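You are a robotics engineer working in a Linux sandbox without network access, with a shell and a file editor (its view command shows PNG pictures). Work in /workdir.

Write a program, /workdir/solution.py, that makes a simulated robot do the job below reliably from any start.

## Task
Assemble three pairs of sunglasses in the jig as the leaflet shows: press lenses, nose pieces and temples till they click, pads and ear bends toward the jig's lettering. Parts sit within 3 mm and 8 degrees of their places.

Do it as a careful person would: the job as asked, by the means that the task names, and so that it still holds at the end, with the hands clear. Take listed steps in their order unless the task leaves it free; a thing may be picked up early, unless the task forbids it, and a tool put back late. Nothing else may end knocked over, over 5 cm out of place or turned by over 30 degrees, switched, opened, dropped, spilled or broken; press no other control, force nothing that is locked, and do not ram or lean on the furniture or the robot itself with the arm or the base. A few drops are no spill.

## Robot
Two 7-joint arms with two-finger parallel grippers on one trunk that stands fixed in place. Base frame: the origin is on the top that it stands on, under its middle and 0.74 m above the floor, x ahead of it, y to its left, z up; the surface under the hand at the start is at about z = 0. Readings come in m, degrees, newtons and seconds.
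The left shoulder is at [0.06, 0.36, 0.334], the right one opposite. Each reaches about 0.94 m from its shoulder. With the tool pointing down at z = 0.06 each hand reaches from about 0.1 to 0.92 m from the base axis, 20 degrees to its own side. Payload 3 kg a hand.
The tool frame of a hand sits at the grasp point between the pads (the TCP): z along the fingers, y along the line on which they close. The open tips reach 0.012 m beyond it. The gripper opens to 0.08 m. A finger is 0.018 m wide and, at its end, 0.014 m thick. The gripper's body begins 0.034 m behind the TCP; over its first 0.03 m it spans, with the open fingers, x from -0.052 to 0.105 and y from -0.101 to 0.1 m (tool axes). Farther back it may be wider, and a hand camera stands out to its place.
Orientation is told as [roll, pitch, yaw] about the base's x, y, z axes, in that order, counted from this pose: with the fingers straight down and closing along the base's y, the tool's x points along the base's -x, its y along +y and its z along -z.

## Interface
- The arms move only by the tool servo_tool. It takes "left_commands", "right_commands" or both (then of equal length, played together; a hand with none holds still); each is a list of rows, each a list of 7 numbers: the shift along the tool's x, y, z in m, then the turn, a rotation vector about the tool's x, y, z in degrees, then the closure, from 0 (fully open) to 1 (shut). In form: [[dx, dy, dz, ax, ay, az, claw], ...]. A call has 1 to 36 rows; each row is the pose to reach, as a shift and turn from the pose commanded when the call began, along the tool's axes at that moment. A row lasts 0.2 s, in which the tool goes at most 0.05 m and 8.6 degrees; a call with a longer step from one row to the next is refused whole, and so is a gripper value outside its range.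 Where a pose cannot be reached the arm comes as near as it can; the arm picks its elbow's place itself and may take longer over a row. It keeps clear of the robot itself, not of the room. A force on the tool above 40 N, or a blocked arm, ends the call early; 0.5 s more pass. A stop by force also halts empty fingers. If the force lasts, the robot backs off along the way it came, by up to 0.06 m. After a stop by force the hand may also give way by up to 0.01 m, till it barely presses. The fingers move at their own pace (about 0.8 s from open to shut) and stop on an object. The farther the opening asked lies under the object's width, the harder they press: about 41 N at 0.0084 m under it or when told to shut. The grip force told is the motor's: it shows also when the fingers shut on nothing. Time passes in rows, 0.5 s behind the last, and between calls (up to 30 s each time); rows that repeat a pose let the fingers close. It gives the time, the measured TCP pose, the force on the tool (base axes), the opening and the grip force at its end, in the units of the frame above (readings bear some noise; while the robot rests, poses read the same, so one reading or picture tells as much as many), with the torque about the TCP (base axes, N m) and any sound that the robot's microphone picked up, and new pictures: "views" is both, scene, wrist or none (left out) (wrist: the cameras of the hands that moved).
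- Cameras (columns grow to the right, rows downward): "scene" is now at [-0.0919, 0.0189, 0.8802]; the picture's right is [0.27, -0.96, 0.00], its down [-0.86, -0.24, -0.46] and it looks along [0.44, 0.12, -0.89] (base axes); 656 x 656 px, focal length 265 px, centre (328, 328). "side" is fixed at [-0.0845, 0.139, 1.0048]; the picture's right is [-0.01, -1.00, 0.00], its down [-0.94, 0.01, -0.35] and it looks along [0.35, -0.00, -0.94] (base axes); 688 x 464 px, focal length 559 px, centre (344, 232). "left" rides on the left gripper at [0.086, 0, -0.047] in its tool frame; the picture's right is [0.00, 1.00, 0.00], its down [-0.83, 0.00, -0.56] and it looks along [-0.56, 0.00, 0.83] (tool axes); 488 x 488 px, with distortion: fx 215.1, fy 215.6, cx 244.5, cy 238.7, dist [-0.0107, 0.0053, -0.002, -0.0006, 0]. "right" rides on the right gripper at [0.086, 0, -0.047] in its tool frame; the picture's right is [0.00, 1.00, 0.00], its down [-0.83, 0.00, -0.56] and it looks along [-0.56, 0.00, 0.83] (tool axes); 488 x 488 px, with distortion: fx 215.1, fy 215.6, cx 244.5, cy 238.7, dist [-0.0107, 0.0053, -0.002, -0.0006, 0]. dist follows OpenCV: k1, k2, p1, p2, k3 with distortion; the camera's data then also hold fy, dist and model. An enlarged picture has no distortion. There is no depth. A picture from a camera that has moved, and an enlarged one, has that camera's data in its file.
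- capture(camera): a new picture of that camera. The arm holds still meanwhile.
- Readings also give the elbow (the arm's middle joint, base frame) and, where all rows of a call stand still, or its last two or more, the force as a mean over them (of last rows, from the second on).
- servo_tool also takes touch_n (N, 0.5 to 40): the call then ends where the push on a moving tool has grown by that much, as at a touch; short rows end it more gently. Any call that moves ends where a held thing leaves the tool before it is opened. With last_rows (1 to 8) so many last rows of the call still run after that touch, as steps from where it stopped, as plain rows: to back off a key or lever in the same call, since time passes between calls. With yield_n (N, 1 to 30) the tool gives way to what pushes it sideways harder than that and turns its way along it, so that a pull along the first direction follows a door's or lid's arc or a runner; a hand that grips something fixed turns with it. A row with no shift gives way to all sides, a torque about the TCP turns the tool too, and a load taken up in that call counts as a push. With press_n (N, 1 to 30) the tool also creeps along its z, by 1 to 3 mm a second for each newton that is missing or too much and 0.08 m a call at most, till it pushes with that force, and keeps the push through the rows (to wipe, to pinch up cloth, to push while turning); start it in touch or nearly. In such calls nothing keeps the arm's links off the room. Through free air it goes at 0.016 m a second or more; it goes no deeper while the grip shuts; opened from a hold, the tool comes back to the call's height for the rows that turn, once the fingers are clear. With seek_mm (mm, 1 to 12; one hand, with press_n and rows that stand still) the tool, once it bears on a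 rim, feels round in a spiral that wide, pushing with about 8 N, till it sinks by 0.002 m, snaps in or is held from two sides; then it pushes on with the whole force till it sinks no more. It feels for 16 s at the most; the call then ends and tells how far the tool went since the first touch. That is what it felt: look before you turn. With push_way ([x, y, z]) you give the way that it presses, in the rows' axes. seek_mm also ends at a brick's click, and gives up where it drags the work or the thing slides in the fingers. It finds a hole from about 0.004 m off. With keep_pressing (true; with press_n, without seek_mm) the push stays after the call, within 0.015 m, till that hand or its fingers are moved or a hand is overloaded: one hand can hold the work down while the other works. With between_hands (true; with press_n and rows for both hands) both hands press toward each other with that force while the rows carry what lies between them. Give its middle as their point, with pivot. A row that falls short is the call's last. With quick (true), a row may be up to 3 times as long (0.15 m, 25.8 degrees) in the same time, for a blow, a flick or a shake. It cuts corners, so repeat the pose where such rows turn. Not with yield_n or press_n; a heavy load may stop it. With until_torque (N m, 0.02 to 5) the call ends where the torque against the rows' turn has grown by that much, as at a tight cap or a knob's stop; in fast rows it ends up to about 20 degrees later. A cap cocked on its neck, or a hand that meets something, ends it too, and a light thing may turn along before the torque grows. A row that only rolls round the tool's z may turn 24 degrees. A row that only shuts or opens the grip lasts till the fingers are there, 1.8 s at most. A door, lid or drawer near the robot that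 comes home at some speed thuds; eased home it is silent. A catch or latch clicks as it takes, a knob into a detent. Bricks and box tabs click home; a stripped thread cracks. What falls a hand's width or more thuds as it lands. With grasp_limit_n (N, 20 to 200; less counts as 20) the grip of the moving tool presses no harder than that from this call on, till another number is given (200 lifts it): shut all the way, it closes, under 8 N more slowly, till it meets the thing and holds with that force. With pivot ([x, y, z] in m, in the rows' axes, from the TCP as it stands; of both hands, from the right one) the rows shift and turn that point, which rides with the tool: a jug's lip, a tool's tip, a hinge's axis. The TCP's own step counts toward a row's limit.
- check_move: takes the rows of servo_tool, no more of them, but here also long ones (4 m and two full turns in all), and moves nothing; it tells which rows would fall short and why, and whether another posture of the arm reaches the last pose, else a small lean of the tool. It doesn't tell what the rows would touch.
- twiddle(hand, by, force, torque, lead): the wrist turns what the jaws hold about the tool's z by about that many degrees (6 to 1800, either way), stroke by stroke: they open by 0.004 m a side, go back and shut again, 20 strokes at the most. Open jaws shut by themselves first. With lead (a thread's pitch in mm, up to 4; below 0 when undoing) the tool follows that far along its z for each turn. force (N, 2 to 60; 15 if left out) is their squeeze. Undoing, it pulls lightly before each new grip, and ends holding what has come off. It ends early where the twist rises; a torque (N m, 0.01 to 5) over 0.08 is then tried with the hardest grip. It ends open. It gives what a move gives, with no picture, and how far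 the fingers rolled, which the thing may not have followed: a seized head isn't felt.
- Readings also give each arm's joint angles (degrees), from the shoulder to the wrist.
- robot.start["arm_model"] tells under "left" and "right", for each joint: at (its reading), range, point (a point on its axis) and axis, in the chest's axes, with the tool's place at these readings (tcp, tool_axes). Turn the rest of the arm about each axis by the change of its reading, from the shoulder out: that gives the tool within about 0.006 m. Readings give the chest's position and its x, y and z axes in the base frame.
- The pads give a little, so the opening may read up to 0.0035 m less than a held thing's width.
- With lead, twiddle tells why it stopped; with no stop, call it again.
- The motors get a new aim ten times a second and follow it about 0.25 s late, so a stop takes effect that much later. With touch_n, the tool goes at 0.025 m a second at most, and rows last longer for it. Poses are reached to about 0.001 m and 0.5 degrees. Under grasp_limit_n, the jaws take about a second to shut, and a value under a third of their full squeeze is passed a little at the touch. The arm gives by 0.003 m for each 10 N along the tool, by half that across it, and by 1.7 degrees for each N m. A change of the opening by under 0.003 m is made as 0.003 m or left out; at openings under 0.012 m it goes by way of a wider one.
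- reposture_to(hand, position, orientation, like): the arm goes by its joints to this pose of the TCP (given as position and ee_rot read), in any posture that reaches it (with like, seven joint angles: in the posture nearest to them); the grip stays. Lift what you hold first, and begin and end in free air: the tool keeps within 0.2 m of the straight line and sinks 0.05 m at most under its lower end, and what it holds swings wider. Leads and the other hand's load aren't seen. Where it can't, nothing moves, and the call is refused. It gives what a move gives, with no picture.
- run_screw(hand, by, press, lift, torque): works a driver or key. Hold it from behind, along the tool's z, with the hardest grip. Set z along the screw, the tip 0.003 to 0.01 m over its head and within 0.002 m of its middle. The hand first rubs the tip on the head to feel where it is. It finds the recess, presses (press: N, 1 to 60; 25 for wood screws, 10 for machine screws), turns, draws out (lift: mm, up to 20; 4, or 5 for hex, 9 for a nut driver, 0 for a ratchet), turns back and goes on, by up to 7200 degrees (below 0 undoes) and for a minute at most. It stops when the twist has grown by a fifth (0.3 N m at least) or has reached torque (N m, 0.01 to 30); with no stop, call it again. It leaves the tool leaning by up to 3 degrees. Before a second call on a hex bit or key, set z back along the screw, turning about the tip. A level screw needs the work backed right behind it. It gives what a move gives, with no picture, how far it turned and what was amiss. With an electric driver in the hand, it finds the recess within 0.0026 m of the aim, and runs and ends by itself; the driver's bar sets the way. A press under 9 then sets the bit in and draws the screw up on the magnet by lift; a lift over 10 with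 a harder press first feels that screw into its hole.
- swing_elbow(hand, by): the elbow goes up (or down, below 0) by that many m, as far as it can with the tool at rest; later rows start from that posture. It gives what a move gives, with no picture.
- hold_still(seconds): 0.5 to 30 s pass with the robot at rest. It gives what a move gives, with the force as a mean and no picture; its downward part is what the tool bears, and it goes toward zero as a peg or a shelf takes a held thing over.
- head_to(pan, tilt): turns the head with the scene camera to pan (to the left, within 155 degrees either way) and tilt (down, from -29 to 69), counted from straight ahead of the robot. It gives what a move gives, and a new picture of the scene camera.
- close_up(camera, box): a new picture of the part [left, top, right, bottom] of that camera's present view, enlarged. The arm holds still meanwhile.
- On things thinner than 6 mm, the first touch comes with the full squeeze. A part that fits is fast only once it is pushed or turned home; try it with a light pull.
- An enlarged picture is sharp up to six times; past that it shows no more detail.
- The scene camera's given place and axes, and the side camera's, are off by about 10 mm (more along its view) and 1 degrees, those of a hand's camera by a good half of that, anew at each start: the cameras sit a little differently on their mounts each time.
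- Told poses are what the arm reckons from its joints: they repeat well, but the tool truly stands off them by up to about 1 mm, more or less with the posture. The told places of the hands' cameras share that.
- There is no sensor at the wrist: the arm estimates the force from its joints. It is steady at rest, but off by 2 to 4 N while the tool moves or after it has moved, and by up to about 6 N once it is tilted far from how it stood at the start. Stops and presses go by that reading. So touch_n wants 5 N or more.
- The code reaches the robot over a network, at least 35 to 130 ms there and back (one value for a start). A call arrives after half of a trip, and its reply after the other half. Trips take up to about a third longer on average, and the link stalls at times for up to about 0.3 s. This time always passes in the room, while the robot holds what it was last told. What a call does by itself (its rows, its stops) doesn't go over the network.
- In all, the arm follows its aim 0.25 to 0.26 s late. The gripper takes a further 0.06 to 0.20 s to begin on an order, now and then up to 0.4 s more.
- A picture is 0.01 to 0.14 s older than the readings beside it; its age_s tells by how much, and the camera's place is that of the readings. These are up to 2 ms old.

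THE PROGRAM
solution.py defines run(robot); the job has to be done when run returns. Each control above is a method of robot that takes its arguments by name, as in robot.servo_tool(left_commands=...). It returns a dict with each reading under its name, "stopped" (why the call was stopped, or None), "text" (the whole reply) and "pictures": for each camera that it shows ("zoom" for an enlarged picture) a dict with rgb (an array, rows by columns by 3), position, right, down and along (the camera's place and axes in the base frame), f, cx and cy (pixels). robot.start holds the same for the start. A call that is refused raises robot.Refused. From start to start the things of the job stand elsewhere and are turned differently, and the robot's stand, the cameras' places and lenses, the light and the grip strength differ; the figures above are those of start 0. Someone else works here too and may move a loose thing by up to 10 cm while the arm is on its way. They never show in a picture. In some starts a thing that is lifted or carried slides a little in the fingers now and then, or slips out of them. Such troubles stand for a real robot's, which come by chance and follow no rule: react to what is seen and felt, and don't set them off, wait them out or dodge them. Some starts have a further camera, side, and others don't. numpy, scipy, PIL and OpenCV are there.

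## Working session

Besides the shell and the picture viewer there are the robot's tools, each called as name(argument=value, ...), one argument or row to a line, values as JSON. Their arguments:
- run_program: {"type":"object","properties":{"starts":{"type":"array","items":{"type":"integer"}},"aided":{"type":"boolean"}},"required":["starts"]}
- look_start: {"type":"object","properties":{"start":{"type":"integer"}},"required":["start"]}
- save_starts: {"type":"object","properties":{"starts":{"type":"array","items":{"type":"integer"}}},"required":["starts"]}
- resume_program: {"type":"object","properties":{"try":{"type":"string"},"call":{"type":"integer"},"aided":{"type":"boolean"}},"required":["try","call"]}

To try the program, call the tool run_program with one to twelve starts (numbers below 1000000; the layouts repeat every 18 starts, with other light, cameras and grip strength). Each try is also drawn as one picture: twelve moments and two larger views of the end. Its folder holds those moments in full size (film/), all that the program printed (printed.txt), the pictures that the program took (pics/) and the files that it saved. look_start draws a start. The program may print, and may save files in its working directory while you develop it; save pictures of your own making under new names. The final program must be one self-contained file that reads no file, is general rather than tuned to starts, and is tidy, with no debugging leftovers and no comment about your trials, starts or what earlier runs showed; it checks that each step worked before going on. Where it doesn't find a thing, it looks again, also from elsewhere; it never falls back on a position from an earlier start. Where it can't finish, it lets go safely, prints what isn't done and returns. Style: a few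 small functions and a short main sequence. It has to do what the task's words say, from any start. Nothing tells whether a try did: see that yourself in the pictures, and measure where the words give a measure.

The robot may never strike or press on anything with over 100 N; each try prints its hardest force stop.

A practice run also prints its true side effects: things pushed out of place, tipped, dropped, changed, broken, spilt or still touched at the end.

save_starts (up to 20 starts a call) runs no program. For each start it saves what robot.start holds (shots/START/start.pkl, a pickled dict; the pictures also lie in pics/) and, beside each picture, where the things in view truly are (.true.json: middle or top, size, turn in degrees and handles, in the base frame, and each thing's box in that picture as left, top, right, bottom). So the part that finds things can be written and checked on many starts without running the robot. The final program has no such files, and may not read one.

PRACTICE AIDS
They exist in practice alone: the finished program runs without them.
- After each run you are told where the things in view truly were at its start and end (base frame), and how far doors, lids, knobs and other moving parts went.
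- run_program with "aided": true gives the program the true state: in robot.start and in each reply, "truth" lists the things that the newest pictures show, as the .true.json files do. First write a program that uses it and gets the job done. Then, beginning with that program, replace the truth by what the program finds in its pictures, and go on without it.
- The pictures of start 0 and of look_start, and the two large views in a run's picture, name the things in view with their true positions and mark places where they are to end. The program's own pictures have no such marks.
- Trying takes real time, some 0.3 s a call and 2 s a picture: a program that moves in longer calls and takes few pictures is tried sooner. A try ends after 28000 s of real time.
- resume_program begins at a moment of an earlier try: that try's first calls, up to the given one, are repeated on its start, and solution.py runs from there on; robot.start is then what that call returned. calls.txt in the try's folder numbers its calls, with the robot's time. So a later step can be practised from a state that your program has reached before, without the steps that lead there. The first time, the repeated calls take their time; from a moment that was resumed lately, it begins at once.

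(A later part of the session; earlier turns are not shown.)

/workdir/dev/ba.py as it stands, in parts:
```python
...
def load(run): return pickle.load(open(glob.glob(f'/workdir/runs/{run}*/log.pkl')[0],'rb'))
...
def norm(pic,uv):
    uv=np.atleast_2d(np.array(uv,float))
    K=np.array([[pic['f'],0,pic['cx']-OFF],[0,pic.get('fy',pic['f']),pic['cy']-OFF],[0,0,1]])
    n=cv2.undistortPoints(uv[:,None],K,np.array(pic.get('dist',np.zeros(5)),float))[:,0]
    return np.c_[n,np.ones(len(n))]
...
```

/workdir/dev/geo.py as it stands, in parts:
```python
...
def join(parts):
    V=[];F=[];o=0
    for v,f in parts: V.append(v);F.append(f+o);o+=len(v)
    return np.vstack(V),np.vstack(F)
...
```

View /workdir/start0/pics/000_side.png

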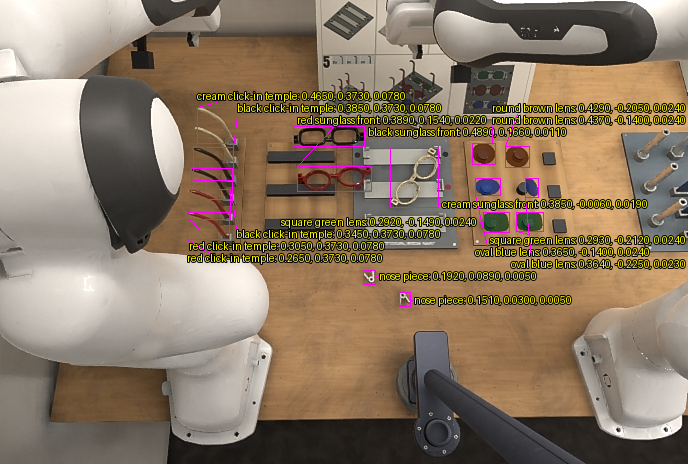

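View /workdir/start0/pics/000_scene.png

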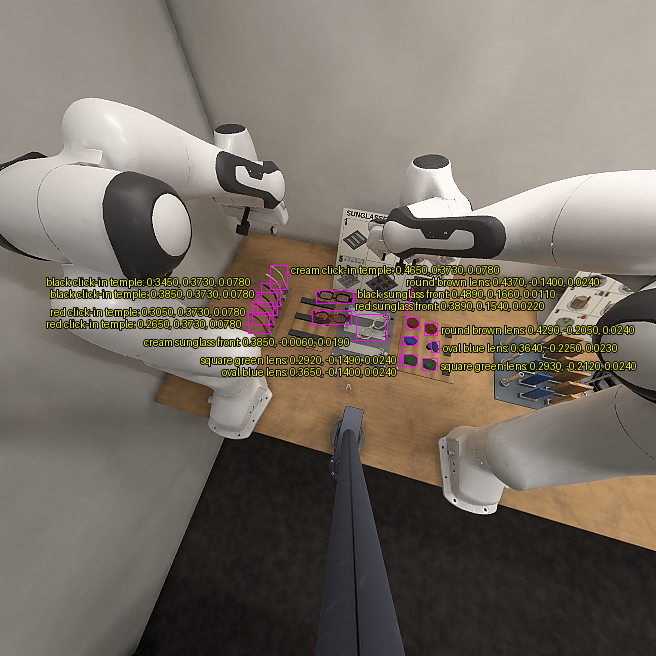

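```bash
cd /workdir; cat tmp/logm.py tmp/sum2.py; python tmp/sum2.py | head -80; python -c "
import pickle
S=pickle.load(open('shots/0/start.pkl','rb'))
print(S.keys()); print(S['arm_model']); print({k:v for k,v in S['pictures']['left'].items() if k!='rgb'})
"; ls runs/005_start0; head -c 1200 shots/0/pics/000_side.true.json
```

```text
import sys,cv2,numpy as np,pickle
# logm.py run out cols scale idx...
run,out,cols,sc=sys.argv[1],sys.argv[2],int(sys.argv[3]),float(sys.argv[4])
import glob
L=pickle.load(open(glob.glob(f'runs/{run}*/log.pkl')[0],'rb'))
ims=[]
idx=[]
for a in sys.argv[5:]:
    if '-' in a: x,y=a.split('-'); idx+=list(range(int(x),int(y)+1))
    elif a.isdigit(): idx.append(int(a))
    else: idx+=[i for i,l in enumerate(L) if l['tag']==a]
for i in idx:
    im=L[i]['pic']['rgb'][:,:,::-1].copy()
    im=cv2.resize(im,None,fx=sc,fy=sc,interpolation=cv2.INTER_CUBIC if sc>1 else cv2.INTER_AREA)
    cv2.putText(im,f"{i} {L[i]['tag']}",(3,14),0,0.5,(0,255,255),1)
    ims.append(im)
h=max(i.shape[0] for i in ims); w=max(i.shape[1] for i in ims)
rows=(len(ims)+cols-1)//cols
M=np.zeros((rows*h,cols*w,3),np.uint8)
for k,i in enumerate(ims): M[k//cols*h:k//cols*h+i.shape[0],k%cols*w:k%cols*w+i.shape[1]]=i
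cv2.imwrite(out,M)
import json,glob,pickle
import numpy as np, cv2
for s in range(18):
    seen={}
    for f in glob.glob(f'shots/{s}/pics/*.true.json'):
        for t in json.load(open(f))['things']:
            seen[(t['name'],tuple(t['centre']))]=t
    T=[seen[k] for k in sorted(seen)]
    tm=[t for t in T if 'temple' in t['name']]
    bl=[t for t in tm if 'black' in t['name']]
    ox=max(t['centre'][0] for t in bl)-0.02; oy=bl[0]['centre'][1]-0.323
    print('== start',s,'origin %.3f %.3f'%(ox,oy),'ntemple',len(tm), set((t['yaw'],t['tilt']) for t in tm), 'nlens',sum('lens' in t['name'] for t in T))
    o=''
    for t in T:
        if 'temple' in t['name']: continue
        c=t['centre']
        if 'lens' in t['name'] and t['tilt']==0: continue
        o+=' | %s (%.0f %.0f %.0f) y%.0f t%.0f'%(t['name'].replace(' sunglass','').replace(' piece',''),(c[0]-ox)*1e3,(c[1]-oy)*1e3,c[2]*1e3,t['yaw'],t['tilt'])
    print(o)
== start 0 origin 0.365 0.050 ntemple 5 {(-180.0, 3)} nlens 6
 | black front (124 116 11) y92 t12 | cream front (20 -56 19) y-36 t0 | nose (-214 -20 5) y-77 t0 | nose (-173 39 5) y111 t0 | oval blue lens (-1 -275 23) y-93 t44 | red front (24 104 22) y-84 t21
== start 1 origin 0.365 0.050 ntemple 5 {(-180.0, 3)} nlens 6
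 | black front (32 -24 22) y-68 t11 | cream front (-140 325 9) y-94 t10 | nose (-166 -260 5) y-112 t0 | nose (134 -386 5) y30 t0 | red front (-160 70 6) y100 t0 | square green lens (-73 -275 23) y-88 t44
== start 2 origin 0.365 -0.050 ntemple 5 {(-180.0, 3)} nlens 6
 | black front (187 359 6) y143 t0 | cream front (71 198 24) y-96 t0 | nose (-84 -343 14) y112 t30 | nose (-65 -118 13) y-48 t0 | red front (-46 147 20) y-82 t16
== start 3 origin 0.365 -0.050 ntemple 5 {(-180.0, 3)} nlens 6
 | black front (-105 75 12) y-180 t16 | cream front (-188 254 6) y105 t0 | nose (-202 -115 5) y-71 t0 | nose (136 -143 5) y49 t0 | red front (-85 -14 19) y-165 t0
== start 4 origin 0.365 0.050 ntemple 5 {(-180.0, 3)} nlens 6
 | black front (-178 165 6) y31 t0 | cream front (79 -78 19) y4 t0 | nose (-46 -323 11) y-121 t0 | nose (35 1 13) y179 t0 | red front (-119 51 16) y-162 t13
== start 5 origin 0.315 -0.050 ntemple 5 {(-180.0, 3)} nlens 6
 | black front (-192 -10 6) y-93 t0 | cream front (49 209 24) y-164 t0 | nose (-40 -395 5) y23 t0 | nose (44 -436 5) y-6 t0 | red front (-74 22 23) y-153 t11 | square green lens (-77 -289 16) y-87 t24
== start 6 origin 0.315 0.200 ntemple 5 {(180.0, 3)} nlens 6
 | black front (-150 366 6) y-94 t0 | cream front (8 -53 19) y-33 t0 | nose (-132 -59 7) y66 t90 | nose (178 -352 5) y148 t0 | red front (44 128 24) y-47 t0
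== start 7 origin 0.365 0.050 ntemple 5 {(180.0, 3)} nlens 6
 | black front (-172 228 6) y71 t0 | cream front (-39 -49 19) y-19 t0 | nose (-222 -212 5) y134 t0 | nose (-111 -395 5) y109 t0 | red front (-17 179 24) y162 t0
== start 8 origin 0.365 -0.050 ntemple 5 {(180.0, 3)} nlens 6
 | black front (96 170 21) y-121 t18 | cream front (9 16 23) y-11 t10 | nose (67 -52 18) y-170 t0 | nose (134 -161 5) y-159 t0 | oval blue lens (-3 -307 13) y-96 t16 | red front (-185 -150 6) y-82 t0
== start 9 origin 0.315 -0.050 ntemple 5 {(180.0, 3)} nlens 6
 | black front (-169 -56 6) y58 t0 | cream front (27 63 22) y123 t2 | nose (-50 -121 13) y45 t0 | nose (123 -164 5) y70 t0 | red front (-116 199 15) y-113 t14 | square green lens (-74 -279 20) y-89 t36
== start 10 origin 0.315 0.300 ntemple 5 {(-180.0, 3)} nlens 6
 | black front (-188 337 6) y-106 t0 | cream front (-64 138 24) y-99 t0 | nose (11 -407 5) y104 t0 | nose (78 -55 18) y-150 t0 | red front (-59 -64 23) y-39 t5
== start 11 origin 0.365 0.000 ntemple 5 {(-180.0, 3)} nlens 6
 | black front (66 78 12) y-180 t15 | cream front (-120 176 11) y67 t7 | nose (-80 -425 5) y70 t0 | nose (39 -110 13) y-73 t0 | oval blue lens (-10 -270 22) y-77 t56 | red front (-150 16 13) y-163 t6
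== start 12 origin 0.365 -0.050 ntemple 5 {(-180.0, 3)} nlens 6
 | black front (-109 103 16) y72 t19 | cream front (-179 296 6) y-123 t0 | nose (41 -372 5) y18 t0 | nose (81 -59 18) y148 t0 | red front (-175 -93 6) y-69 t0 | square green lens (-70 -289 16) y-93 t24
== start 13 origin 0.365 0.250 ntemple 5 {(-180.0, 3)} nlens 6
 | black front (-196 336 6) y-131 t0 | cream front (-3 -52 23) y-118 t7 | nose (-163 -234 5) y-15 t0 | nose (-90 -84 17) y-64 t21 | red front (-162 -47 11) y-25 t4 | square green lens (-73 -289 18) y-92 t17
== start 14 origin 0.365 0.050 ntemple 5 {(-180.0, 3)} nlens 6
 | black front (68 -68 19) y105 t0 | cream front (-64 27 24) y37 t13 | nose (-118 -385 5) y128 t0 | nose (-56 -20 18) y-163 t0 | red front (-165 165 9) y160 t3
== start 15 origin 0.365 0.150 ntemple 5 {(180.0, 3)} nlens 6
 | black front (-88 1 19) y145 t9 | cream front (-144 151 6) y98 t0 | nose (-137 -407 5) y-175 t0 | nose (141 -124 5) y99 t0 | red front (4 155 24) y117 t0 | square green lens (-76 -295 17) y-92 t13
== start 16 origin 0.365 0.000 ntemple 5 {(-180.0, 3)} nlens 6
 | black front (-33 -44 22) y141 t3 | cream front (111 63 17) y-53 t10 | nose (-100 -344 11) y-91 t0 | nose (204 -282 5) y-135 t0 | oval blue lens (9 -253 23) y-75 t55 | red front (65 212 24) y-161 t0
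== start 17 origin 0.365 -0.050 ntemple 5 {(-180.0, 3)} nlens 6
 | black front (-132 -39 14) y3 t7 | cream front (-92 412 6) y-178 t0 | nose (-3 -54 18) y82 t0 | nose (142 -170 5) y-19 t180 | red front (10 164 24) y160 t0 | square green lens (-74 -275 23) y-89 t44
dict_keys(['stopped', 'text', 't', 'left_position', 'left_ee_rot', 'left_contact_force', 'left_torque', 'left_gripper_width', 'left_finger_force', 'left_joint angles', 'left_elbow', 'right_position', 'right_ee_rot', 'right_contact_force', 'right_torque', 'right_gripper_width', 'right_finger_force', 'right_joint angles', 'right_elbow', 'chest position', 'chest axes', 'head pan, tilt', 'pictures', 'arm_model'])
{'left': {'at': [-9.1, -9.36, 0.94, 139.64, 0.2, 49.74, -8.29], 'range': [[-164.0, 164.0], [-99.0, 99.0], [-164.0, 164.0], [6.0, 174.0], [-164.0, 164.0], [-33.0, 179.0], [-209.0, 119.0]], 'point': [[0.06, 0.36, 0.0], [0.06, 0.36, 0.0], [0.0092, 0.3519, 0.3118], [0.0898, 0.3634, 0.3252], [0.4325, 0.4131, 0.1399], [0.4325, 0.4131, 0.1399], [0.5196, 0.4258, 0.0329]], 'axis': [[0.0, 0.0, -1.0], [-0.1581, 0.9874, 0.0], [0.1606, 0.0257, -0.9867], [-0.1421, 0.9898, 0.0027], [-0.7549, -0.1101, 0.6465], [-0.1443, 0.9895, 0.0001], [0.0004, 0.0, 1.0]], 'slides': [False, False, False, False, False, False, False], 'tcp': [0.5195, 0.4258, -0.0671], 'tool_axes': [[-1.0, -0.0001, 0.0004], [-0.0001, 1.0, 0.0], [-0.0004, 0.0, -1.0]]}, 'right': {'at': [33.32, 1.97, 4.75, 124.65, -0.23, 53.36, 38.22], 'range': [[-164.0, 164.0], [-99.0, 99.0], [-164.0, 164.0], [6.0, 174.0], [-164.0, 164.0], [-33.0, 179.0], [-209.0, 119.0]], 'point': [[0.06, -0.36, 0.0], [0.06, -0.36, 0.0], [0.0691, -0.354, 0.3158], [0.134, -0.3032, 0.313], [0.4151, -0.0824, 0.1503], [0.4151, -0.0824, 0.1503], [0.4843, -0.028, 0.0433]], 'axis': [[0.0, 0.0, 1.0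], [-0.5493, 0.8356, 0.0], [0.0287, 0.0189, 0.9994], [-0.6166, 0.7873, 0.0028], [0.631, 0.4963, -0.5963], [-0.6184, 0.7858, -0.0004], [0.0006, 0.0, -1.0]], 'slides': [False, False, False, False, False, False, False], 'tcp': [0.4844, -0.028, -0.0567], 'tool_axes': [[-1.0, 0.0003, -0.0006], [0.0003, 1.0, 0.0], [0.0006, 0.0, -1.0]]}}
{'position': array([0.4335, 0.4253, 0.315 ]), 'right': array([-0.e+00,  1.e+00, -1.e-04]), 'down': array([8.271e-01, 1.000e-04, 5.619e-01]), 'along': array([ 5.619e-01, -1.000e-04, -8.271e-01]), 'f': 215.1, 'cx': 244.5, 'cy': 238.7, 'fy': 215.6, 'dist': array([-0.0107,  0.0053, -0.002 , -0.0006,  0.    ]), 'model': 'radial', 'age_s': 0.032}
calls.txt
film
film.png
log.pkl
pics
printed.txt
solution.py
{"time_s": 0.0, "things": [{"name": "black sunglass front", "centre": [0.489, 0.166, 0.011], "size": [0.143, 0.046, 0.012], "yaw": 92.0, "tilt": 12, "foot_top_z": [-0.001, 0.024], "box": [293, 126, 364, 146]}, {"name": "red sunglass front", "centre": [0.389, 0.154, 0.022], "size": [0.143, 0.053, 0.012], "yaw": -84.0, "tilt": 21, "foot_top_z": [0.007, 0.037], "box": [297, 166, 371, 191]}, {"name": "cream sunglass front", "centre": [0.385, -0.006, 0.019], "size": [0.143, 0.042, 0.012], "yaw": -36.0, "tilt": 0, "foot_top_z": [0.013, 0.025], "box": [390, 147, 438, 207]}, {"name": "square green lens", "centre": [0.292, -0.149, 0.024], "size": [0.048, 0.038, 0.004], "yaw": -89.0, "tilt": 0, "foot_top_z": [0.022, 0.026], "box": [483, 212, 509, 232]}, {"name": "black click-in temple", "centre": [0.385, 0.373, 0.078], "size": [0.004, 0.039, 0.145], "yaw": -180.0, "tilt": 3, "foot_top_z": [0.004, 0.151], "box": [193, 147, 233, 180]}, {"name": "square green lens", "centre": [0.293, -0.212, 0.024], "size": [0.048, 0.038, 0.004], "yaw": -90.0, "tilt": 0, "foot_top_z":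 [0.022, 0.026], "box": [516, 212, 543, 231]}, {"name": "black click-in temple", "centre": [0.345, 0.373, 0.078], "size": [0.004,
```

```bash
cd /workdir; cat > dev/mot.py <<'EOF'
"""Development motion layer (mm, 4x4 poses)."""
import pickle, itertools, numpy as np, cv2
from scipy.spatial.transform import Rotation as Rot
np.set_printoptions(suppress=True,linewidth=170,precision=2)
def frame(xyz=(0,0,0), rot=None):
    T=np.eye(4); T[:3,3]=xyz
    if rot is not None: T[:3,:3]=rot
    return T
def shift(x=0,y=0,z=0): return frame((x,y,z))
def turn(axis,deg): return frame(rot=Rot.from_euler(axis,deg,degrees=True).as_matrix())
inv=np.linalg.inv
DOWN=np.diag([-1.,1,-1,1])
def apply(T,P): return np.asarray(P)@T[:3,:3].T+T[:3,3]
def twist(T): return np.r_[T[:3,3],Rot.from_matrix(T[:3,:3]).as_rotvec(degrees=True)]
def untwist(v): return frame(v[:3],Rot.from_rotvec(np.array(v[3:]),degrees=True).as_matrix())
def rpy(T): return Rot.from_matrix((T@DOWN)[:3,:3]).as_euler('xyz',degrees=True)
class Chain:
    def __init__(s,start,name):
        m=start['arm_model'][name]; chest=frame(np.array(start['chest position'])*1e3,np.array(start['chest axes']).T)
        s.P=apply(chest,np.array(m['point'])*1e3); A=np.array(m['axis'])@chest[:3,:3].T; s.A=A/np.linalg.norm(A,axis=1)[:,None]
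        s.tool=chest@frame(np.array(m['tcp'])*1e3,Rot.from_matrix(np.array(m['tool_axes']).T).as_matrix()); s.at=np.array(m['at']); s.lo,s.hi=np.array(m['range']).T
        s.sg=np.sign(s.A[0,2])
    def fk(s,Q):
        n=len(Q); R=np.tile(np.eye(3),(n,1,1)); t=np.zeros((n,3)); ps=[];ax=[]
        Rs=Rot.from_rotvec((s.A*np.radians(Q-s.at)[:,:,None]).reshape(-1,3)).as_matrix().reshape(n,7,3,3)
        for i in range(7):
            ps.append(R@s.P[i]+t); ax.append(R@s.A[i]); R=R@Rs[:,i]; t=ps[-1]-R@s.P[i]
        return R@s.tool[:3,3]+t,R@s.tool[:3,:3],np.stack(ps,1),np.stack(ax,1)
    def solve(s,T,Q,margin=5,its=50):
        Q=Q.copy(); lo,hi=s.lo+margin,s.hi-margin; free=np.ones_like(Q)
        for it in range(its):
            x,R,ps,ax=s.fk(Q); e=np.c_[T[:3,3]-x,200*Rot.from_matrix(T[:3,:3]@R.transpose(0,2,1)).as_rotvec()]
            J=np.concatenate([np.cross(ax,x[:,None]-ps),200*ax],2)
            W=np.tile([1,1,.3,1,1,1,1.],(len(Q),1))
            for _ in range(2):
                Jw=J*W[:,:,None]
                dq=np.degrees((Jw@np.linalg.solve(Jw.transpose(0,2,1)@J+100*np.eye(6),e[:,:,None]))[:,:,0])
                W=W*np.where(((Q<=lo)&(dq<0))|((Q>=hi)&(dq>0)),0.001,1)
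            Q=np.clip(Q+dq*np.minimum(1,20/(np.abs(dq).max(1,keepdims=True)+1e-9)),lo,hi)
        return Q,np.abs(e).max(1)<1,ps
    def seeds(s,T):
        az=np.degrees(np.arctan2(T[1,3]-s.P[0,1],T[0,3]-s.P[0,0]))*s.sg; yaw=np.degrees(np.arctan2(-T[0,1],T[1,1]))*s.sg
        Q=np.array([[az,10,q3,130,q5,q6,0] for q3,q5,q6 in[(0,0,40),(25,0,40),(-25,0,40),(0,70,15),(0,-70,15),(0,150,-15),(0,-150,-15),(30,130,-15),(-30,-130,-15),(-30,130,-15),(30,-130,-15)]],float)
        best=None
        R=s.fk(Q)[1]; d=np.degrees(np.arctan2(-R[:,0,1],R[:,1,1]))*s.sg
        Q[:,6]=(d-yaw+225)%360-225
        return Q
    def postures(s,T,margin=5):
        Q,ok,ps=s.solve(T,s.seeds(T),margin)
        Q,ps=Q[ok],ps[ok]
        cost=np.abs(Q[:,4])/100+np.abs(Q[:,2])/60+(np.maximum(0,15-np.minimum(Q-s.lo,s.hi-Q))/8).sum(1)
        o=np.argsort(cost); return Q[o],cost[o],ps[o]
CAM=np.array([86,0,-47.]); ALONG=np.array([-0.562,0,0.827]); CDOWN=np.array([-0.827,0,-0.562])
LOG=[]; TXT=[]
def say(*a):
    t=' '.join(str(x) for x in a); TXT.append(t); open('log.txt','a').write(t+'\n')
def dump(): pickle.dump(LOG,open('log.pkl','wb'))
class Arm:
    def __init__(s,robot,name,model=None):
        s.r,s.n=robot,name; s.chain=Chain(model or robot.start,name); s.read(robot.start); s.cmd=s.T.copy(); s.claw=0.
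    def read(s,r):
        s.last=r; n=s.n
        s.T=frame(np.array(r[n+'_position'])*1e3,Rot.from_euler('xyz',r[n+'_ee_rot'],degrees=True).as_matrix())@DOWN
        s.q=np.array(r[n+'_joint angles']); s.width=r[n+'_gripper_width']*1e3; s.F=np.array(r[n+'_contact_force']); s.grip=r[n+'_finger_force']
        return r
    def note(s,what,goal=None):
        r=s.last; extra=[l for l in r['text'].split('\n') if not l.startswith(('left_','right_','t:','chest','head','truth'))]
        say('%.1f'%r['t'],s.n[0],what,s.T[:3,3],rpy(s.T),'' if goal is None else 'err %s'%twist(inv(goal)@s.T),'F',s.F,'w %.1f g %.0f'%(s.width,s.grip),'q',s.q.round().astype(int),r['stopped'] or '',' | '.join(extra)[:400])
    def rows(s,poses,what='rows',**kw):
        rows=[[*(v[:3]/1e3),*v[3:],s.claw] for v in (twist(inv(s.cmd)@T) for T in poses)]
        r=s.read(s.r.servo_tool(**{s.n+'_commands':[[float(v) for v in row] for row in rows]},**kw))
        s.cmd=s.T.copy() if r['stopped'] or kw.get('press_n') else poses[-1].copy()
        s.note(what,poses[-1]); return r
    def move(s,goal,step=35,hold=1,what='move',**kw):
        v=twist(inv(s.cmd)@goal); n=int(max(1,np.ceil(np.linalg.norm(v[:3])/step),np.ceil(np.linalg.norm(v[3:])/7)))
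        n=min(n,36-hold)
        return s.rows([s.cmd@untwist(v*k/n) for k in range(1,n+1)]+[goal]*hold,what,**kw)
    def settle(s,goal,tol=0.15,n=3):
        for _ in range(n):
            e=twist(inv(goal)@s.T)
            if np.abs(e[:3]).max()<tol and np.abs(e[3:]).max()<tol: return
            s.cmd=s.T.copy(); s.move(goal,what='settle')
    def jaws(s,width,**kw):
        s.claw=float(np.clip(1-width/80,0,1)); return s.rows([s.cmd]*2,'jaws',**kw)
    def repost(s,T,like=None):
        if like is None: like=s.chain.postures(T)[0][0]
        s.read(s.r.reposture_to(hand=s.n,position=[float(v) for v in T[:3,3]/1e3],orientation=[float(v) for v in rpy(T)],like=[float(v) for v in like]))
        s.cmd=T.copy(); s.note('repost %s'%np.round(like).astype(int),T)
    def goto(s,T,z=260):
        if s.T[2,3]<z-5: s.move(shift(z=z-s.T[2,3])@s.cmd)
        q=s.chain.postures(T)[0][:1]
        H=shift(z=max(0,z-T[2,3]))@T
        s.repost(H,s.chain.solve(H,q)[0][0])
        if T[2,3]<z: s.move(T)
    def view(s,X,dist,yaw=0,pitch=0):
        R=turn('z',yaw)@turn('y',pitch)@DOWN
        return frame(np.array(X)-R[:3,:3]@(CAM+ALONG*dist))@R
    def snap(s,box=None,tag='',camera=None):
        c=camera or s.n
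        if box is None: r=s.r.capture(camera=c); pic=r['pictures'][c]
        else: r=s.r.close_up(camera=c,box=[int(b) for b in box]); pic=r['pictures']['zoom']
        LOG.append(dict(pic=pic,tag=tag,hand=c,T=s.T.copy(),last={k:v for k,v in s.last.items() if k not in('pictures','text')},truth=r.get('truth')))
        return pic
    def zoom(s,X,z,tag=''):
        c=apply(inv(s.T),X)-CAM; u=244.5+215*c[1]/(c@ALONG); v=238.7+215*(c@CDOWN)/(c@ALONG); h=244/z
        u=np.clip(u,h,488-h); v=np.clip(v,h,488-h)
        return s.snap([u-h,v-h,u+h,v+h],tag)
def true_jig(robot):
    bl=[t for t in robot.start['truth'] if t['name'].startswith('black click')]
    return np.array([max(t['centre'][0] for t in bl)*1e3-20,bl[0]['centre'][1]*1e3-353,0])
EOF
cat > tmp/k3.py <<'EOF'
import sys; sys.path.insert(0,'dev')
from mot import *
import time
S=pickle.load(open('shots/0/start.pkl','rb'))
C={n:Chain(S,n) for n in('left','right')}
t=time.time()
for z in (15,130):
  for r in (150,180,210,240,270,300,330):
    for yaw in(0,180):
        Q,c,ps=C['left'].postures(shift(60+r,360,z)@turn('z',yaw)@DOWN)
        print(z,r,yaw,len(Q),*( (Q[0].round(),c[0].round(1),ps[0,3].round()) if len(Q) else ()))
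print(time.time()-t)
EOF
python tmp/k3.py
```

```text
15 150 0 4 [  25.   17.   -8.  168.  153.    5. -136.] 3.3 [221. 298. 611.]
15 150 180 9 [ -29.   17.   10.  168. -150.    6.  -49.] 3.0 [217. 431. 611.]
15 180 0 9 [  19.   18.   -4.  164.  148.    2. -132.] 2.1 [229. 306. 608.]
15 180 180 10 [ -19.   18.    4.  164. -148.    2.  -48.] 2.1 [229. 414. 608.]
15 210 0 8 [  16.   19.    1.  161.  136.   -0. -120.] 1.6 [234. 309. 606.]
15 210 180 9 [ -16.   19.   -1.  161. -137.   -0.  -60.] 1.6 [234. 411. 606.]
15 240 0 9 [  12.   20.    6.  159.  120.   -2. -103.] 1.3 [238. 314. 604.]
15 240 180 10 [ -12.   20.   -6.  159. -120.   -2.  -77.] 1.3 [237. 407. 604.]
15 270 0 9 [ 10.  19.   8. 161.  95.  -3. -78.] 1.3 [236. 316. 605.]
15 270 180 10 [ -10.   19.   -8.  161.  -96.   -3. -102.] 1.3 [236. 404. 605.]
15 300 0 8 [ -7.  19.  -8. 163. -65.  -3.  50.] 1.2 [236. 393. 607.]
15 300 180 10 [  -7.   19.   -8.  163.  -65.   -3. -129.] 1.2 [236. 393. 607.]
15 330 0 11 [ -0.  18.  -0. 164.   0.  -2.   0.] 0.7 [236. 360. 609.]
15 330 180 10 [  -0.   18.    0.  164.    0.   -2. -180.] 0.7 [236. 360. 609.]
130 150 0 0
130 150 180 0
130 180 0 3 [  54.  -12.  -46.  166.  159.  -24. -151.] 5.2 [103. 402. 655.]
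130 180 180 6 [ -54.  -12.   46.  166. -159.  -24.  -29.] 5.2 [103. 318. 655.]
130 210 0 3 [  74.  -10.  -66.  160.  159.  -25. -153.] 5.0 [127. 400. 651.]
130 210 180 6 [ -74.  -10.   66.  160. -159.  -25.  -27.] 5.0 [127. 320. 651.]
130 240 0 3 [  98.  -10.  -90.  155.  157.  -27. -152.] 5.2 [149. 404. 645.]
130 240 180 6 [ -98.  -10.   90.  155. -157.  -27.  -28.] 5.2 [149. 316. 645.]
130 270 0 1 [ -60.   10.   66.  149.  159.  -28. -156.] 5.2 [170. 400. 639.]
130 270 180 2 [-60.  10.  66. 149. 159. -28.  24.] 5.2 [170. 400. 639.]
130 300 0 5 [-57. -38.  74. 169.  62.  42. -41.] 3.1 [ 32. 169. 597.]
130 300 180 2 [  57.  -38.  -75.  169.  -62.   42. -139.] 3.1 [ 31. 552. 597.]
130 330 0 5 [ -0. -11.   0. 169.   0.  23.   0.] 1.2 [ 79. 360. 660.]
130 330 180 4 [  -0.  -11.    0.  169.    0.   23. -180.] 1.2 [ 78. 360. 660.]
0.28646230697631836
```

```bash
cd /workdir; cat > tmp/k4.py <<'EOF'
import sys; sys.path.insert(0,'dev')
from mot import *
S=pickle.load(open('shots/0/start.pkl','rb'))
C={n:Chain(S,n) for n in('left','right')}
def cost(c,T,up):
    Q,k,ps=c.postures(T,4)
    if not len(Q): return None
    Q2,ok,ps2=c.solve(shift(z=up)@T,Q,3,15)
    ok&=np.abs(Q2-Q).max(1)<35
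    if not ok.any(): return None
    i=np.argmax(ok); return k[i],Q[i]
for J in [(315,270),(365,220),(315,170),(365,120)]:
    print('J',J)
    for k,(rx,row) in enumerate(zip(range(-100,101,40),(0,0,72,72,-72,-72))):
        o=f' t{k}'
        for side in(1,-1):
            res=[]
            for n in C:
                best=None;oks=[]
                for flip in(0,180):
                    for t in range(-20,51,10):
                        G=turn('y',t)@turn('z',flip)@DOWN
                        a=cost(C[n],shift(J[0]+rx,J[1]+345,120)@turn('z',-90)@G,40)
                        b=a and cost(C[n],shift(J[0]+row+3,J[1]+side*66.5,125)@G,30)
                        if b:
                            c=a[0]+b[0]+abs(t)/20
                            if best is None or c<best[0]: best=(c,flip,t,a[1][4],b[1][4])
                if best: res.append('%s c%.1f f%d t%d q5 %.0f %.0f'%(n[0],*best))
            o+=f' | {side:+d} '+' ; '.join(res)
        print(o,flush=True)
EOF
time python tmp/k4.py
```

```text
J (315, 270)
 t0 | +1 l c4.2 f180 t-20 q5 13 -150 | -1 l c3.7 f0 t-20 q5 13 101
 t1 | +1 l c3.5 f180 t20 q5 111 2 | -1 l c2.8 f180 t20 q5 111 13
 t2 | +1 l c2.1 f0 t0 q5 0 0 | -1 l c1.3 f0 t0 q5 0 0
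 t3 | +1 l c1.4 f0 t0 q5 0 0 | -1 l c0.7 f0 t0 q5 0 0
 t4 | +1 l c3.7 f0 t50 q5 -100 3 | -1 l c3.0 f180 t-10 q5 14 149
 t5 | +1 l c3.7 f0 t50 q5 -95 3 | -1 l c3.0 f180 t-10 q5 14 149
J (365, 220)
 t0 | +1 l c3.2 f180 t20 q5 113 6 | -1 l c3.2 f180 t-20 q5 20 -74
 t1 | +1 l c3.0 f180 t20 q5 125 6 | -1 l c2.5 f180 t0 q5 21 0
 t2 | +1 l c0.8 f180 t0 q5 0 0 | -1 l c0.8 f180 t0 q5 0 0
 t3 | +1 l c0.0 f180 t0 q5 0 0 | -1 l c0.0 f180 t0 q5 0 0
 t4 | +1 l c2.9 f0 t30 q5 -72 8 | -1 l c1.8 f0 t10 q5 -27 12
 t5 | +1 l c2.8 f0 t30 q5 -67 8 | -1 l c1.8 f0 t10 q5 -24 12
J (315, 170)
 t0 | +1 l c4.5 f0 t10 q5 150 15 ; r c1.9 f180 t30 q5 6 26 | -1 l c2.9 f0 t10 q5 150 13 ; r c1.9 f180 t30 q5 6 27
 t1 | +1 l c4.5 f0 t10 q5 152 15 ; r c2.6 f180 t40 q5 12 32 | -1 l c2.8 f0 t10 q5 152 13 ; r c2.6 f180 t40 q5 12 31
 t2 | +1 l c3.2 f180 t20 q5 125 8 ; r c2.6 f180 t40 q5 13 28 | -1 l c3.1 f180 t-20 q5 25 -65 ; r c2.5 f180 t40 q5 13 27
 t3 | +1 l c3.2 f180 t0 q5 -29 0 ; r c3.6 f180 t50 q5 25 37 | -1 l c2.0 f180 t-10 q5 18 -24 ; r c3.5 f180 t50 q5 25 31
 t4 | +1 l c3.7 f180 t-10 q5 19 154 | -1 l c2.8 f0 t10 q5 -30 16
 t5 | +1 l c3.4 f180 t-10 q5 18 154 | -1 l c2.0 f0 t10 q5 -28 16
J (365, 120)
 t0 | +1 l c3.0 f180 t10 q5 152 8 ; r c1.3 f180 t20 q5 6 19 | -1 l c3.0 f180 t10 q5 152 11 ; r c1.3 f180 t20 q5 6 19
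 t1 | +1 l c3.5 f180 t10 q5 146 8 ; r c1.3 f180 t20 q5 6 19 | -1 l c3.6 f180 t10 q5 146 11 ; r c1.3 f180 t20 q5 6 19
 t2 | +1 l c2.4 f180 t-10 q5 23 -19 ; r c1.9 f180 t30 q5 13 22 | -1 l c2.4 f180 t-10 q5 23 -18 ; r c1.9 f180 t30 q5 13 20
 t3 | +1 l c1.0 f180 t0 q5 0 0 ; r c1.9 f180 t30 q5 12 22 | -1 l c1.0 f180 t0 q5 0 0 ; r c1.9 f180 t30 q5 12 20
 t4 | +1 l c2.3 f0 t20 q5 -49 15 ; r c2.7 f180 t40 q5 20 33 | -1 l c0.1 f180 t0 q5 0 0 ; r c2.7 f180 t40 q5 20 32
 t5 | +1 l c2.2 f0 t10 q5 -25 11 | -1 l c0.0 f0 t0 q5 0 0
real	0m31.392s
user	0m31.545s
sys	0m0.038s
```

```bash
cd /workdir; cat > solution.py <<'EOF'
import sys; sys.path.insert(0,'/workdir/dev')
from mot import *
def run(robot):
    try: main(robot)
    finally: dump()
def main(robot):
    L, R = Arm(robot, 'left'), Arm(robot, 'right')
    J=true_jig(robot); say('J',J)
    L.goto(shift(400,330,420)@DOWN)
    # calibration views for the right hand
    for g,(yaw,pitch,d) in enumerate([(0,34,260),(0,0,220),(60,5,200),(-50,5,200),(100,10,200),(170,0,260)]):
        R.goto(R.view(J+[0,0,13],d,yaw,pitch),200); R.snap([0,0,488,488],f'Rjig')
    R.snap([144,288,344,488],'Rfing'); R.snap([44,188,444,488],'Rfing')
    # accuracy
    T=shift(J[0]+100,J[1],60)@turn('z',90)@DOWN
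    R.goto(T,200); R.rows([R.cmd]); R.rows([R.cmd]); R.settle(T,0.05)
    for d in (0.2,0.4,0.6,0.4,0.2,0): R.move(T@shift(d,0,0))
    R.jaws(0)
    R.snap([144,288,344,488],'Rshut')
    T=shift(J[0]-103,J[1]+40,16)@turn('z',0)@DOWN
    R.goto(T@shift(z=-20),100)
    R.move(T@shift(z=5),touch_n=6,step=2)
    R.rows([R.cmd]*3)
    R.move(R.cmd@shift(z=1),hold=3); R.move(R.cmd@shift(z=2),hold=3); R.move(R.cmd@shift(z=2),hold=3)
    R.move(T@shift(z=-30))
    R.goto(shift(400,-330,420)@DOWN)
    for g,(yaw,pitch,d) in enumerate([(0,34,260),(0,0,220),(50,5,200),(-60,5,200),(-100,10,200),(-170,0,260)]):
        L.goto(L.view(J+[0,0,13],d,yaw,pitch),200); L.snap([0,0,488,488],f'Ljig')
    L.snap([144,288,344,488],'Lfing'); L.snap([44,188,444,488],'Lfing')
    # left looks at the right's fingers
    L.goto(shift(400,330,420)@DOWN)
    X=np.array([380,-20,330.])
    L.goto(L.view(X,230,-90,-50))
    for yaw in (0,90,45):
        R.goto(frame(X)@turn('z',yaw)@DOWN); 
        for w in (30,0):
            R.jaws(w); L.zoom(X+[0,0,12],3.5,f'fing{yaw}_{w}'); LOG[-1]['other']=R.T.copy(); LOG[-1]['w']=R.width
        L.snap([0,0,488,488],f'hand{yaw}'); LOG[-1]['other']=R.T.copy()
EOF
```

```text
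(no output)
```

run_program(
  starts=[7],
  aided=true,
)

```text
start 7: the program ran to its end; ended at 115 s after 99 calls; force stops 0; side effects: none; picture: runs/006_start7/film.png
truly, at the start (base frame, m): black sunglass front middle [0.193, 0.278, 0.006], turned 71.0 degrees; red sunglass front middle [0.348, 0.229, 0.024], turned 162.0 degrees; cream sunglass front middle [0.326, 0.001, 0.019], turned -19.0 degrees; square green lens middle [0.293, -0.14, 0.024], turned -90.0 degrees; black click-in temple middle [0.385, 0.373, 0.078], turned 180.0 degrees; square green lens middle [0.296, -0.205, 0.024], turned -90.0 degrees; black click-in temple middle [0.345, 0.373, 0.078], turned 180.0 degrees; nose piece middle [0.254, -0.345, 0.005], turned 109.0 degrees; round brown lens middle [0.437, -0.14, 0.024], turned -90.0 degrees; red click-in temple middle [0.305, 0.373, 0.078], turned 180.0 degrees; round brown lens middle [0.437, -0.212, 0.024], turned -90.0 degrees; red click-in temple middle [0.265, 0.373, 0.078], turned 180.0 degrees; nose piece middle [0.143, -0.162, 0.005], turned 134.0 degrees; oval blue lens middle [0.365, -0.14, 0.024], turned -90.0 degrees; cream click-in temple middle [0.465, 0.373, 0.078], turned 180.0 degrees; oval blue lens middle [0.369, -0.221, 0.024], turned -83.0 degrees
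truly, at the end (base frame, m): black sunglass front middle [0.193, 0.278, 0.006], turned 71.0 degrees; red sunglass front middle [0.348, 0.229, 0.024], turned 162.0 degrees; cream sunglass front middle [0.326, 0.001, 0.019], turned -19.0 degrees; square green lens middle [0.293, -0.14, 0.024], turned -90.0 degrees; black click-in temple middle [0.385, 0.373, 0.078], turned 180.0 degrees; square green lens middle [0.296, -0.205, 0.024], turned -90.0 degrees; black click-in temple middle [0.345, 0.373, 0.078], turned 180.0 degrees; nose piece middle [0.254, -0.345, 0.005], turned 109.0 degrees; round brown lens middle [0.437, -0.14, 0.024], turned -90.0 degrees; red click-in temple middle [0.305, 0.373, 0.078], turned 180.0 degrees; round brown lens middle [0.437, -0.212, 0.024], turned -90.0 degrees; red click-in temple middle [0.265, 0.373, 0.078], turned 180.0 degrees; nose piece middle [0.143, -0.162, 0.005], turned 134.0 degrees; oval blue lens middle [0.365, -0.14, 0.024], turned -90.0 degrees; cream click-in temple middle [0.465, 0.373, 0.078], turned 180.0 degrees; oval blue lens middle [0.369, -0.221, 0.024], turned -83.0 degrees
```

```bash
cd /workdir; cut -c1-230 runs/006_start7/log.txt | head -48; python tmp/logm.py 006 tmp/a.png 4 0.75 6 7 8 16 17-25
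```

```text
J [365.  20.   0.]
1.4 l repost [  5 -40   0 142   0  78   5] [399.7 329.9 420.2] [ 0.1 -0.2  0.1] err [ 0.3 -0.1 -0.2 -0.1 -0.2 -0.1] F [-1.9 -0.3 -3.2] w 80.2 g 0 q [  5 -40   0 142   0  77   5]  
3.2 r repost [ 39  19   1 112  21  77  30] [408.7  20.  199.7] [-0.1 34.1 -0.1] err [0.18 0.   0.48 0.04 0.1  0.08] F [ 0.3 -0.9  0.4] w 80.2 g 0 q [ 38  19   2 112  21  77  30]  
4.1 r move [409.4  20.2 186. ] [-0.1 34.1 -0.1] err [-0.19  0.2  -0.23  0.04  0.1   0.08] F [-0.9  0.   0.4] w 80.2 g 0 q [ 38  20   2 113  21  75  30]  right joints allow a turn about the tool's z of: [90.0, -290.0]
5.1 r move [409.4  20.3 200. ] [-0.1 34.1 -0.1] err [-0.19  0.3  -0.23  0.04  0.1   0.08] F [-1.6 -0.3 -0.2] w 80.2 g 0 q [ 38  19   2 112  21  77  30]  right joints allow a turn about the tool's z of: [90.0, -290.0]
6.8 r repost [ 55  -2   0 143   0  39  55] [327.6  20.  199.5] [0.1 0.  0. ] err [-0.24  0.    0.5  -0.1   0.    0.  ] F [-0.1 -0.2  1.1] w 80.2 g 0 q [ 49  -2   6 143   0  39  55]  
8.0 r move [327.4  19.7 148. ] [0.1 0.  0. ] err [-0.04 -0.3  -0.06 -0.1   0.    0.  ] F [-1.1  0.   1.5] w 80.2 g 0 q [ 49   5   6 144  -1  31  55]  right joints allow a turn about the tool's z of: [60.0, -260.0]
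9.2 r move [327.   19.2 200.1] [0.1 0.  0. ] err [ 0.36 -0.8  -0.16 -0.1   0.    0.  ] F [-1.2 -1.1  0. ] w 80.2 g 0 q [ 49  -2   6 143   0  39  54]  right joints allow a turn about the tool's z of: [60.0, -260.0]
11.4 r repost [ 51   1   0 138  -1  46  -8] [357.    5.8 199.8] [-0.   5.  60.2] err [ 0.3  -0.17  0.23  0.02  0.   -0.2 ] F [-0.1 -0.7  0.9] w 80.2 g 0 q [ 46   1   5 138  -1  46  -8]  
12.6 r move [356.6   6.  133.1] [ 0.   5.  60.1] err [ 0.33  0.27  0.18  0.01  0.   -0.1 ] F [-0.6  0.   1.2] w 80.2 g 0 q [ 52   9   0 140  -1  36  -8]  right joints allow a turn about the tool's z of: [130.0, -210.0]
13.8 r move [356.8   5.9 200. ] [ 0.   4.9 60.1] err [ 0.32  0.05  0.18  0.01 -0.1  -0.1 ] F [-1.3 -0.9  0.3] w 80.2 g 0 q [ 51   1   0 138  -1  46  -8]  right joints allow a turn about the tool's z of: [120.0, -200.0]
17.0 r repost [ 52   1   1 139   8  39  96] [355.   31.9 199.8] [ -0.1   5.2 -50.1] err [-0.45 -0.01  0.16  0.09  0.2   0.1 ] F [-0.7 -1.3 -0.4] w 80.2 g 0 q [ 50   1   2 139   8  39  96]  
18.1 r move [354.5  32.4 133.1] [ -0.1   5.2 -49.9] err [ 0.25 -0.07  0.17  0.11  0.2  -0.1 ] F [-0.9 -1.1  0.2] w 80.2 g 0 q [ 50  10   2 140  10  29  94]  right joints allow a turn about the tool's z of: [30.0, -350.0]
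19.3 r move [355.3  31.7 200.3] [ -0.1   5.2 -50. ] err [-0.77  0.09 -0.22  0.1   0.2  -0.  ] F [-1.5  0.1  0. ] w 80.2 g 0 q [ 50   1   2 139   8  39  96]  right joints allow a turn about the tool's z of: [20.0, -300.0]
23.3 r repost [ 53   4  -1 134 -10  49 -41] [365.8  14.4 199.8] [  0.1  10.  100.1] err [ 0.18  0.18  0.23 -0.08  0.   -0.1 ] F [-1.3 -0.2  1.4] w 80.2 g 0 q [ 45   4   8 134 -10  50 -40]  
24.4 r move [365.5  14.4 134.3] [  0.1  10.  100. ] err [ 0.18  0.48 -0.08 -0.1   0.   -0.  ] F [-0.3 -0.6  2.1] w 80.2 g 0 q [ 51  11   1 136 -12  40 -38]  right joints allow a turn about the tool's z of: [160.0, -180.0]
25.6 r move [365.7  14.9 200. ] [ 0.   9.9 99.9] err [-0.27  0.2  -0.16 -0.02 -0.1   0.1 ] F [-0.7 -0.2  1. ] w 80.2 g 0 q [ 51   4   2 134 -10  50 -40]  right joints allow a turn about the tool's z of: [160.0, -170.0]
28.4 r repost [  45    6    0  133    0   42 -125] [423.9   9.7 199.8] [ -0.2  -0.1 170. ] err [-0.33 -0.08  0.2   0.2  -0.1   0.  ] F [-2.2  0.2  0. ] w 80.2 g 0 q [  42    6    4  133    0   41 -124]  
29.3 r move [424.3   9.9 180.7] [ -0.2  -0.1 169.9] err [ 0.03 -0.35  0.32  0.2  -0.1   0.1 ] F [-0.3  0.1  0.4] w 80.2 g 0 q [  42    8    4  133   -1   39 -124]  right joints allow a turn about the tool's z of: [250.0, -80.0]
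30.5 r move [424.    9.6 200.3] [ -0.2   0.  170. ] err [-0.21 -0.    0.02  0.2  -0.    0.  ] F [ 0.6 -0.3 -0.3] w 80.2 g 0 q [  41    6    4  133    0   41 -124]  right joints allow a turn about the tool's z of: [240.0, -80.0]
33.1 r repost [ 43  11   0 125   0  44 -47] [464.8  19.5 199.8] [ 0.2 -0.1 90.1] err [ 0.5  0.2  0.2 -0.2 -0.1 -0.1] F [-1.9 -0.5  1.2] w 80.2 g 0 q [ 44  11  -1 125   1  44 -48]  
34.6 r move [464.8  20.1  59.8] [ 0.2 -0.1 90.2] err [-0.1  0.2  0.2 -0.2 -0.1 -0.2] F [-0.3 -0.9  2. ] w 80.2 g 0 q [ 43  28   0 125   0  27 -48]  right joints allow a turn about the tool's z of: [200.0, -200.0]
35.4 r rows [464.8  20.1  60. ] [ 0.2 -0.1 90.2] err [-0.1  0.2  0.  -0.2 -0.1 -0.2] F [-0.3 -0.9  2.1] w 80.2 g 0 q [ 43  28   0 125   0  27 -48]  right joints allow a turn about the tool's z of: [200.0, -200.0]
36.1 r rows [464.8  20.1  60. ] [ 0.2 -0.1 90.2] err [-0.1  0.2  0.  -0.2 -0.1 -0.2] F [-0.3 -0.9  2.2] w 80.2 g 0 q [ 43  28   0 125   0  27 -48]  right joints allow a turn about the tool's z of: [200.0, -200.0]
37.1 r settle [464.6  20.1  60. ] [-0.3 -0.1 89.7] err [-0.1  0.4  0.   0.3 -0.1  0.3] F [-0.5 -1.   1.7] w 80.2 g 0 q [ 44  28   0 126   0  26 -47]  right joints allow a turn about the tool's z of: [200.0, -200.0]
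38.0 r settle [465.7  20.3  59.8] [ 0.   0.2 90.1] err [-0.3 -0.7  0.2  0.   0.2 -0.1] F [-0.2 -1.1  1.5] w 80.2 g 0 q [ 43  28   0 125   0  27 -47]  right joints allow a turn about the tool's z of: [200.0, -200.0]
39.0 r settle [464.8  19.2  60. ] [ 0.   0.2 90.1] err [ 0.8  0.2  0.   0.   0.2 -0.1] F [ 0.3 -0.8  1.4] w 80.2 g 0 q [ 43  28   0 125   0  27 -47]  right joints allow a turn about the tool's z of: [200.0, -200.0]
39.9 r move [464.7  19.2  59.8] [ 0.1  0.2 90.1] err [ 0.6  0.3  0.2 -0.1  0.2 -0.1] F [ 0.3 -0.8  1.4] w 80.2 g 0 q [ 43  28   0 125   0  27 -47]  right joints allow a turn about the tool's z of: [200.0, -200.0]
40.9 r move [464.7  19.2  59.9] [ 0.1  0.2 90.1] err [ 0.4  0.3  0.1 -0.1  0.2 -0.1] F [ 0.4 -0.8  1.3] w 80.2 g 0 q [ 43  28   0 125   0  27 -47]  right joints allow a turn about the tool's z of: [200.0, -200.0]
41.8 r move [464.7  19.2  59.9] [ 0.1  0.2 90.1] err [ 0.2  0.3  0.1 -0.1  0.2 -0.1] F [ 0.2 -0.8  1.3] w 80.2 g 0 q [ 43  28   0 125   0  27 -47]  right joints allow a turn about the tool's z of: [200.0, -200.0]
42.7 r move [464.7  19.2  59.9] [ 0.1  0.2 90.1] err [ 0.4  0.3  0.1 -0.1  0.2 -0.1] F [ 0.2 -0.7  1.5] w 80.2 g 0 q [ 43  28   0 125   0  27 -47]  right joints allow a turn about the tool's z of: [200.0, -200.0]
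43.7 r move [464.8  19.2  59.9] [ 0.1  0.2 90.1] err [ 0.6  0.2  0.1 -0.1  0.2 -0.1] F [ 0.3 -0.8  1.3] w 80.2 g 0 q [ 43  28   0 125   0  27 -47]  right joints allow a turn about the tool's z of: [200.0, -200.0]
44.6 r move [464.7  19.2  59.9] [ 0.1  0.2 90.1] err [ 0.8  0.3  0.1 -0.1  0.2 -0.1] F [ 0.3 -0.8  1.5] w 80.2 g 0 q [ 43  28   0 125   0  27 -47]  right joints allow a turn about the tool's z of: [200.0, -200.0]
46.4 r jaws [464.7  19.2  59.8] [ 0.1  0.2 90.1] err [ 0.8  0.3  0.2 -0.1  0.2 -0.1] F [ 0.2 -0.8  1.3] w 0.0 g 29 q [ 43  28   0 125   0  27 -47]  right joints allow a turn about the tool's z of: [200.0, -200.0]
47.6 r move [465.4  19.4 100.1] [ 0.1  0.2 90.1] err [ 0.6 -0.4  0.1 -0.1  0.2 -0.1] F [-0.8 -0.9  0.4] w 0.0 g 29 q [ 43  23   0 126   0  31 -47]  right joints allow a turn about the tool's z of: [200.0, -200.0]
51.0 r repost [ 64  12   0 144   0  24  64] [261.8  60.  100.1] [ 0.2 -0.1 -0.1] err [ 0.2  0.  -0.1 -0.2 -0.1  0.1] F [-0.9 -0.6  0.5] w 0.0 g 28 q [ 66  12  -1 144   1  24  64]  
52.1 r move [262.2  59.8  35.7] [0.1 0.  0. ] err [-0.2 -0.2  0.3 -0.1  0.   0. ] F [-0.9  0.8  0.8] w 0.0 g 28 q [ 65  23   0 142   1  15  64]  right joints allow a turn about the tool's z of: [100.0, -320.0]
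54.7 r move [261.9  60.3  20.5] [0.2 0.  0. ] err [ 0.1  0.3 -9.5 -0.2  0.   0. ] F [-1.1  0.8  1.3] w 0.0 g 29 q [ 65  26   0 141   1  13  64] stopped in row 10 (right hand): the force on the tool changed by as much as was asked;
55.9 r rows [261.9  60.2  20.5] [0.2 0.  0. ] err [ 0.  -0.1 -0.  -0.   0.   0. ] F [-1.1  0.9  1.3] w 0.0 g 29 q [ 65  26   0 141   1  13  64]  right joints allow a turn about the tool's z of: [100.0, -320.0]
57.2 r move [261.9  60.3  20.5] [0.1 0.  0. ] err [ 0.   0.  -1.   0.1  0.   0. ] F [-1.5  0.   4.2] w 0.0 g 29 q [ 65  26   0 141   1  13  64]  right joints allow a turn about the tool's z of: [100.0, -320.0]
58.6 r move [261.9  60.3  20.5] [0.1 0.  0. ] err [ 0.   0.  -3.   0.1  0.   0. ] F [-2.5 -1.8  9.7] w 0.0 g 29 q [ 65  26   0 141   1  13  64]  right joints allow a turn about the tool's z of: [100.0, -320.0]
59.9 r move [261.9  60.3  20.5] [0.1 0.  0. ] err [ 0.   0.  -5.   0.1  0.   0. ] F [-3.4 -3.7 14.9] w 0.0 g 29 q [ 65  26   0 141   1  13  64]  right joints allow a turn about the tool's z of: [100.0, -320.0]
60.9 r move [262.5  59.9  46.2] [-0.1  0.1  0. ] err [-0.5 -0.1 -0.2  0.1  0.1 -0. ] F [-1.9 -0.3  0.9] w 0.0 g 29 q [ 65  21  -1 142   1  16  64]  right joints allow a turn about the tool's z of: [100.0, -320.0]
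63.0 r move [262.   60.2 260.2] [-0.1  0.   0. ] err [ 0.   0.2 -0.4  0.1  0.   0. ] F [ 0.1  0.3 -0.3] w 0.0 g 29 q [ 64  -8   1 140   0  49  64]  right joints allow a turn about the tool's z of: [50.0, -280.0]
65.5 r repost [  5 -40   0 142   0  78   5] [ 399.9 -330.2  420.7] [0. 0. 0.] err [ 0.1 -0.2 -0.7  0.   0.   0. ] F [0.  1.  0.8] w 0.0 g 29 q [  5 -40   0 142   0  78   5]  
67.8 l repost [ 36  15   1 118  20  76  27] [409.3  19.8 200.2] [ 0.  33.8 -0.3] err [-0.04 -0.2  -0.27 -0.17 -0.2   0.25] F [-2.4  0.6 -0.4] w 80.2 g 0 q [ 35  15   2 118  20  76  27]  
68.8 l move [409.   20.  186.2] [-0.1 33.7 -0.3] err [ 0.25  0.   -0.17 -0.07 -0.3   0.25] F [-0.3  1.9 -0.6] w 80.2 g 0 q [ 35  16   2 118  20  74  27]  left joints allow a turn about the tool's z of: [240.0, -90.0]
69.8 l move [409.8  19.8 200.1] [-0.2 34.  -0.3] err [-0.35 -0.2  -0.7   0.03  0.    0.25] F [-2.7  0.6  1.7] w 80.2 g 0 q [ 35  15   2 118  20  76  27]  left joints allow a turn about the tool's z of: [240.0, -90.0]
```

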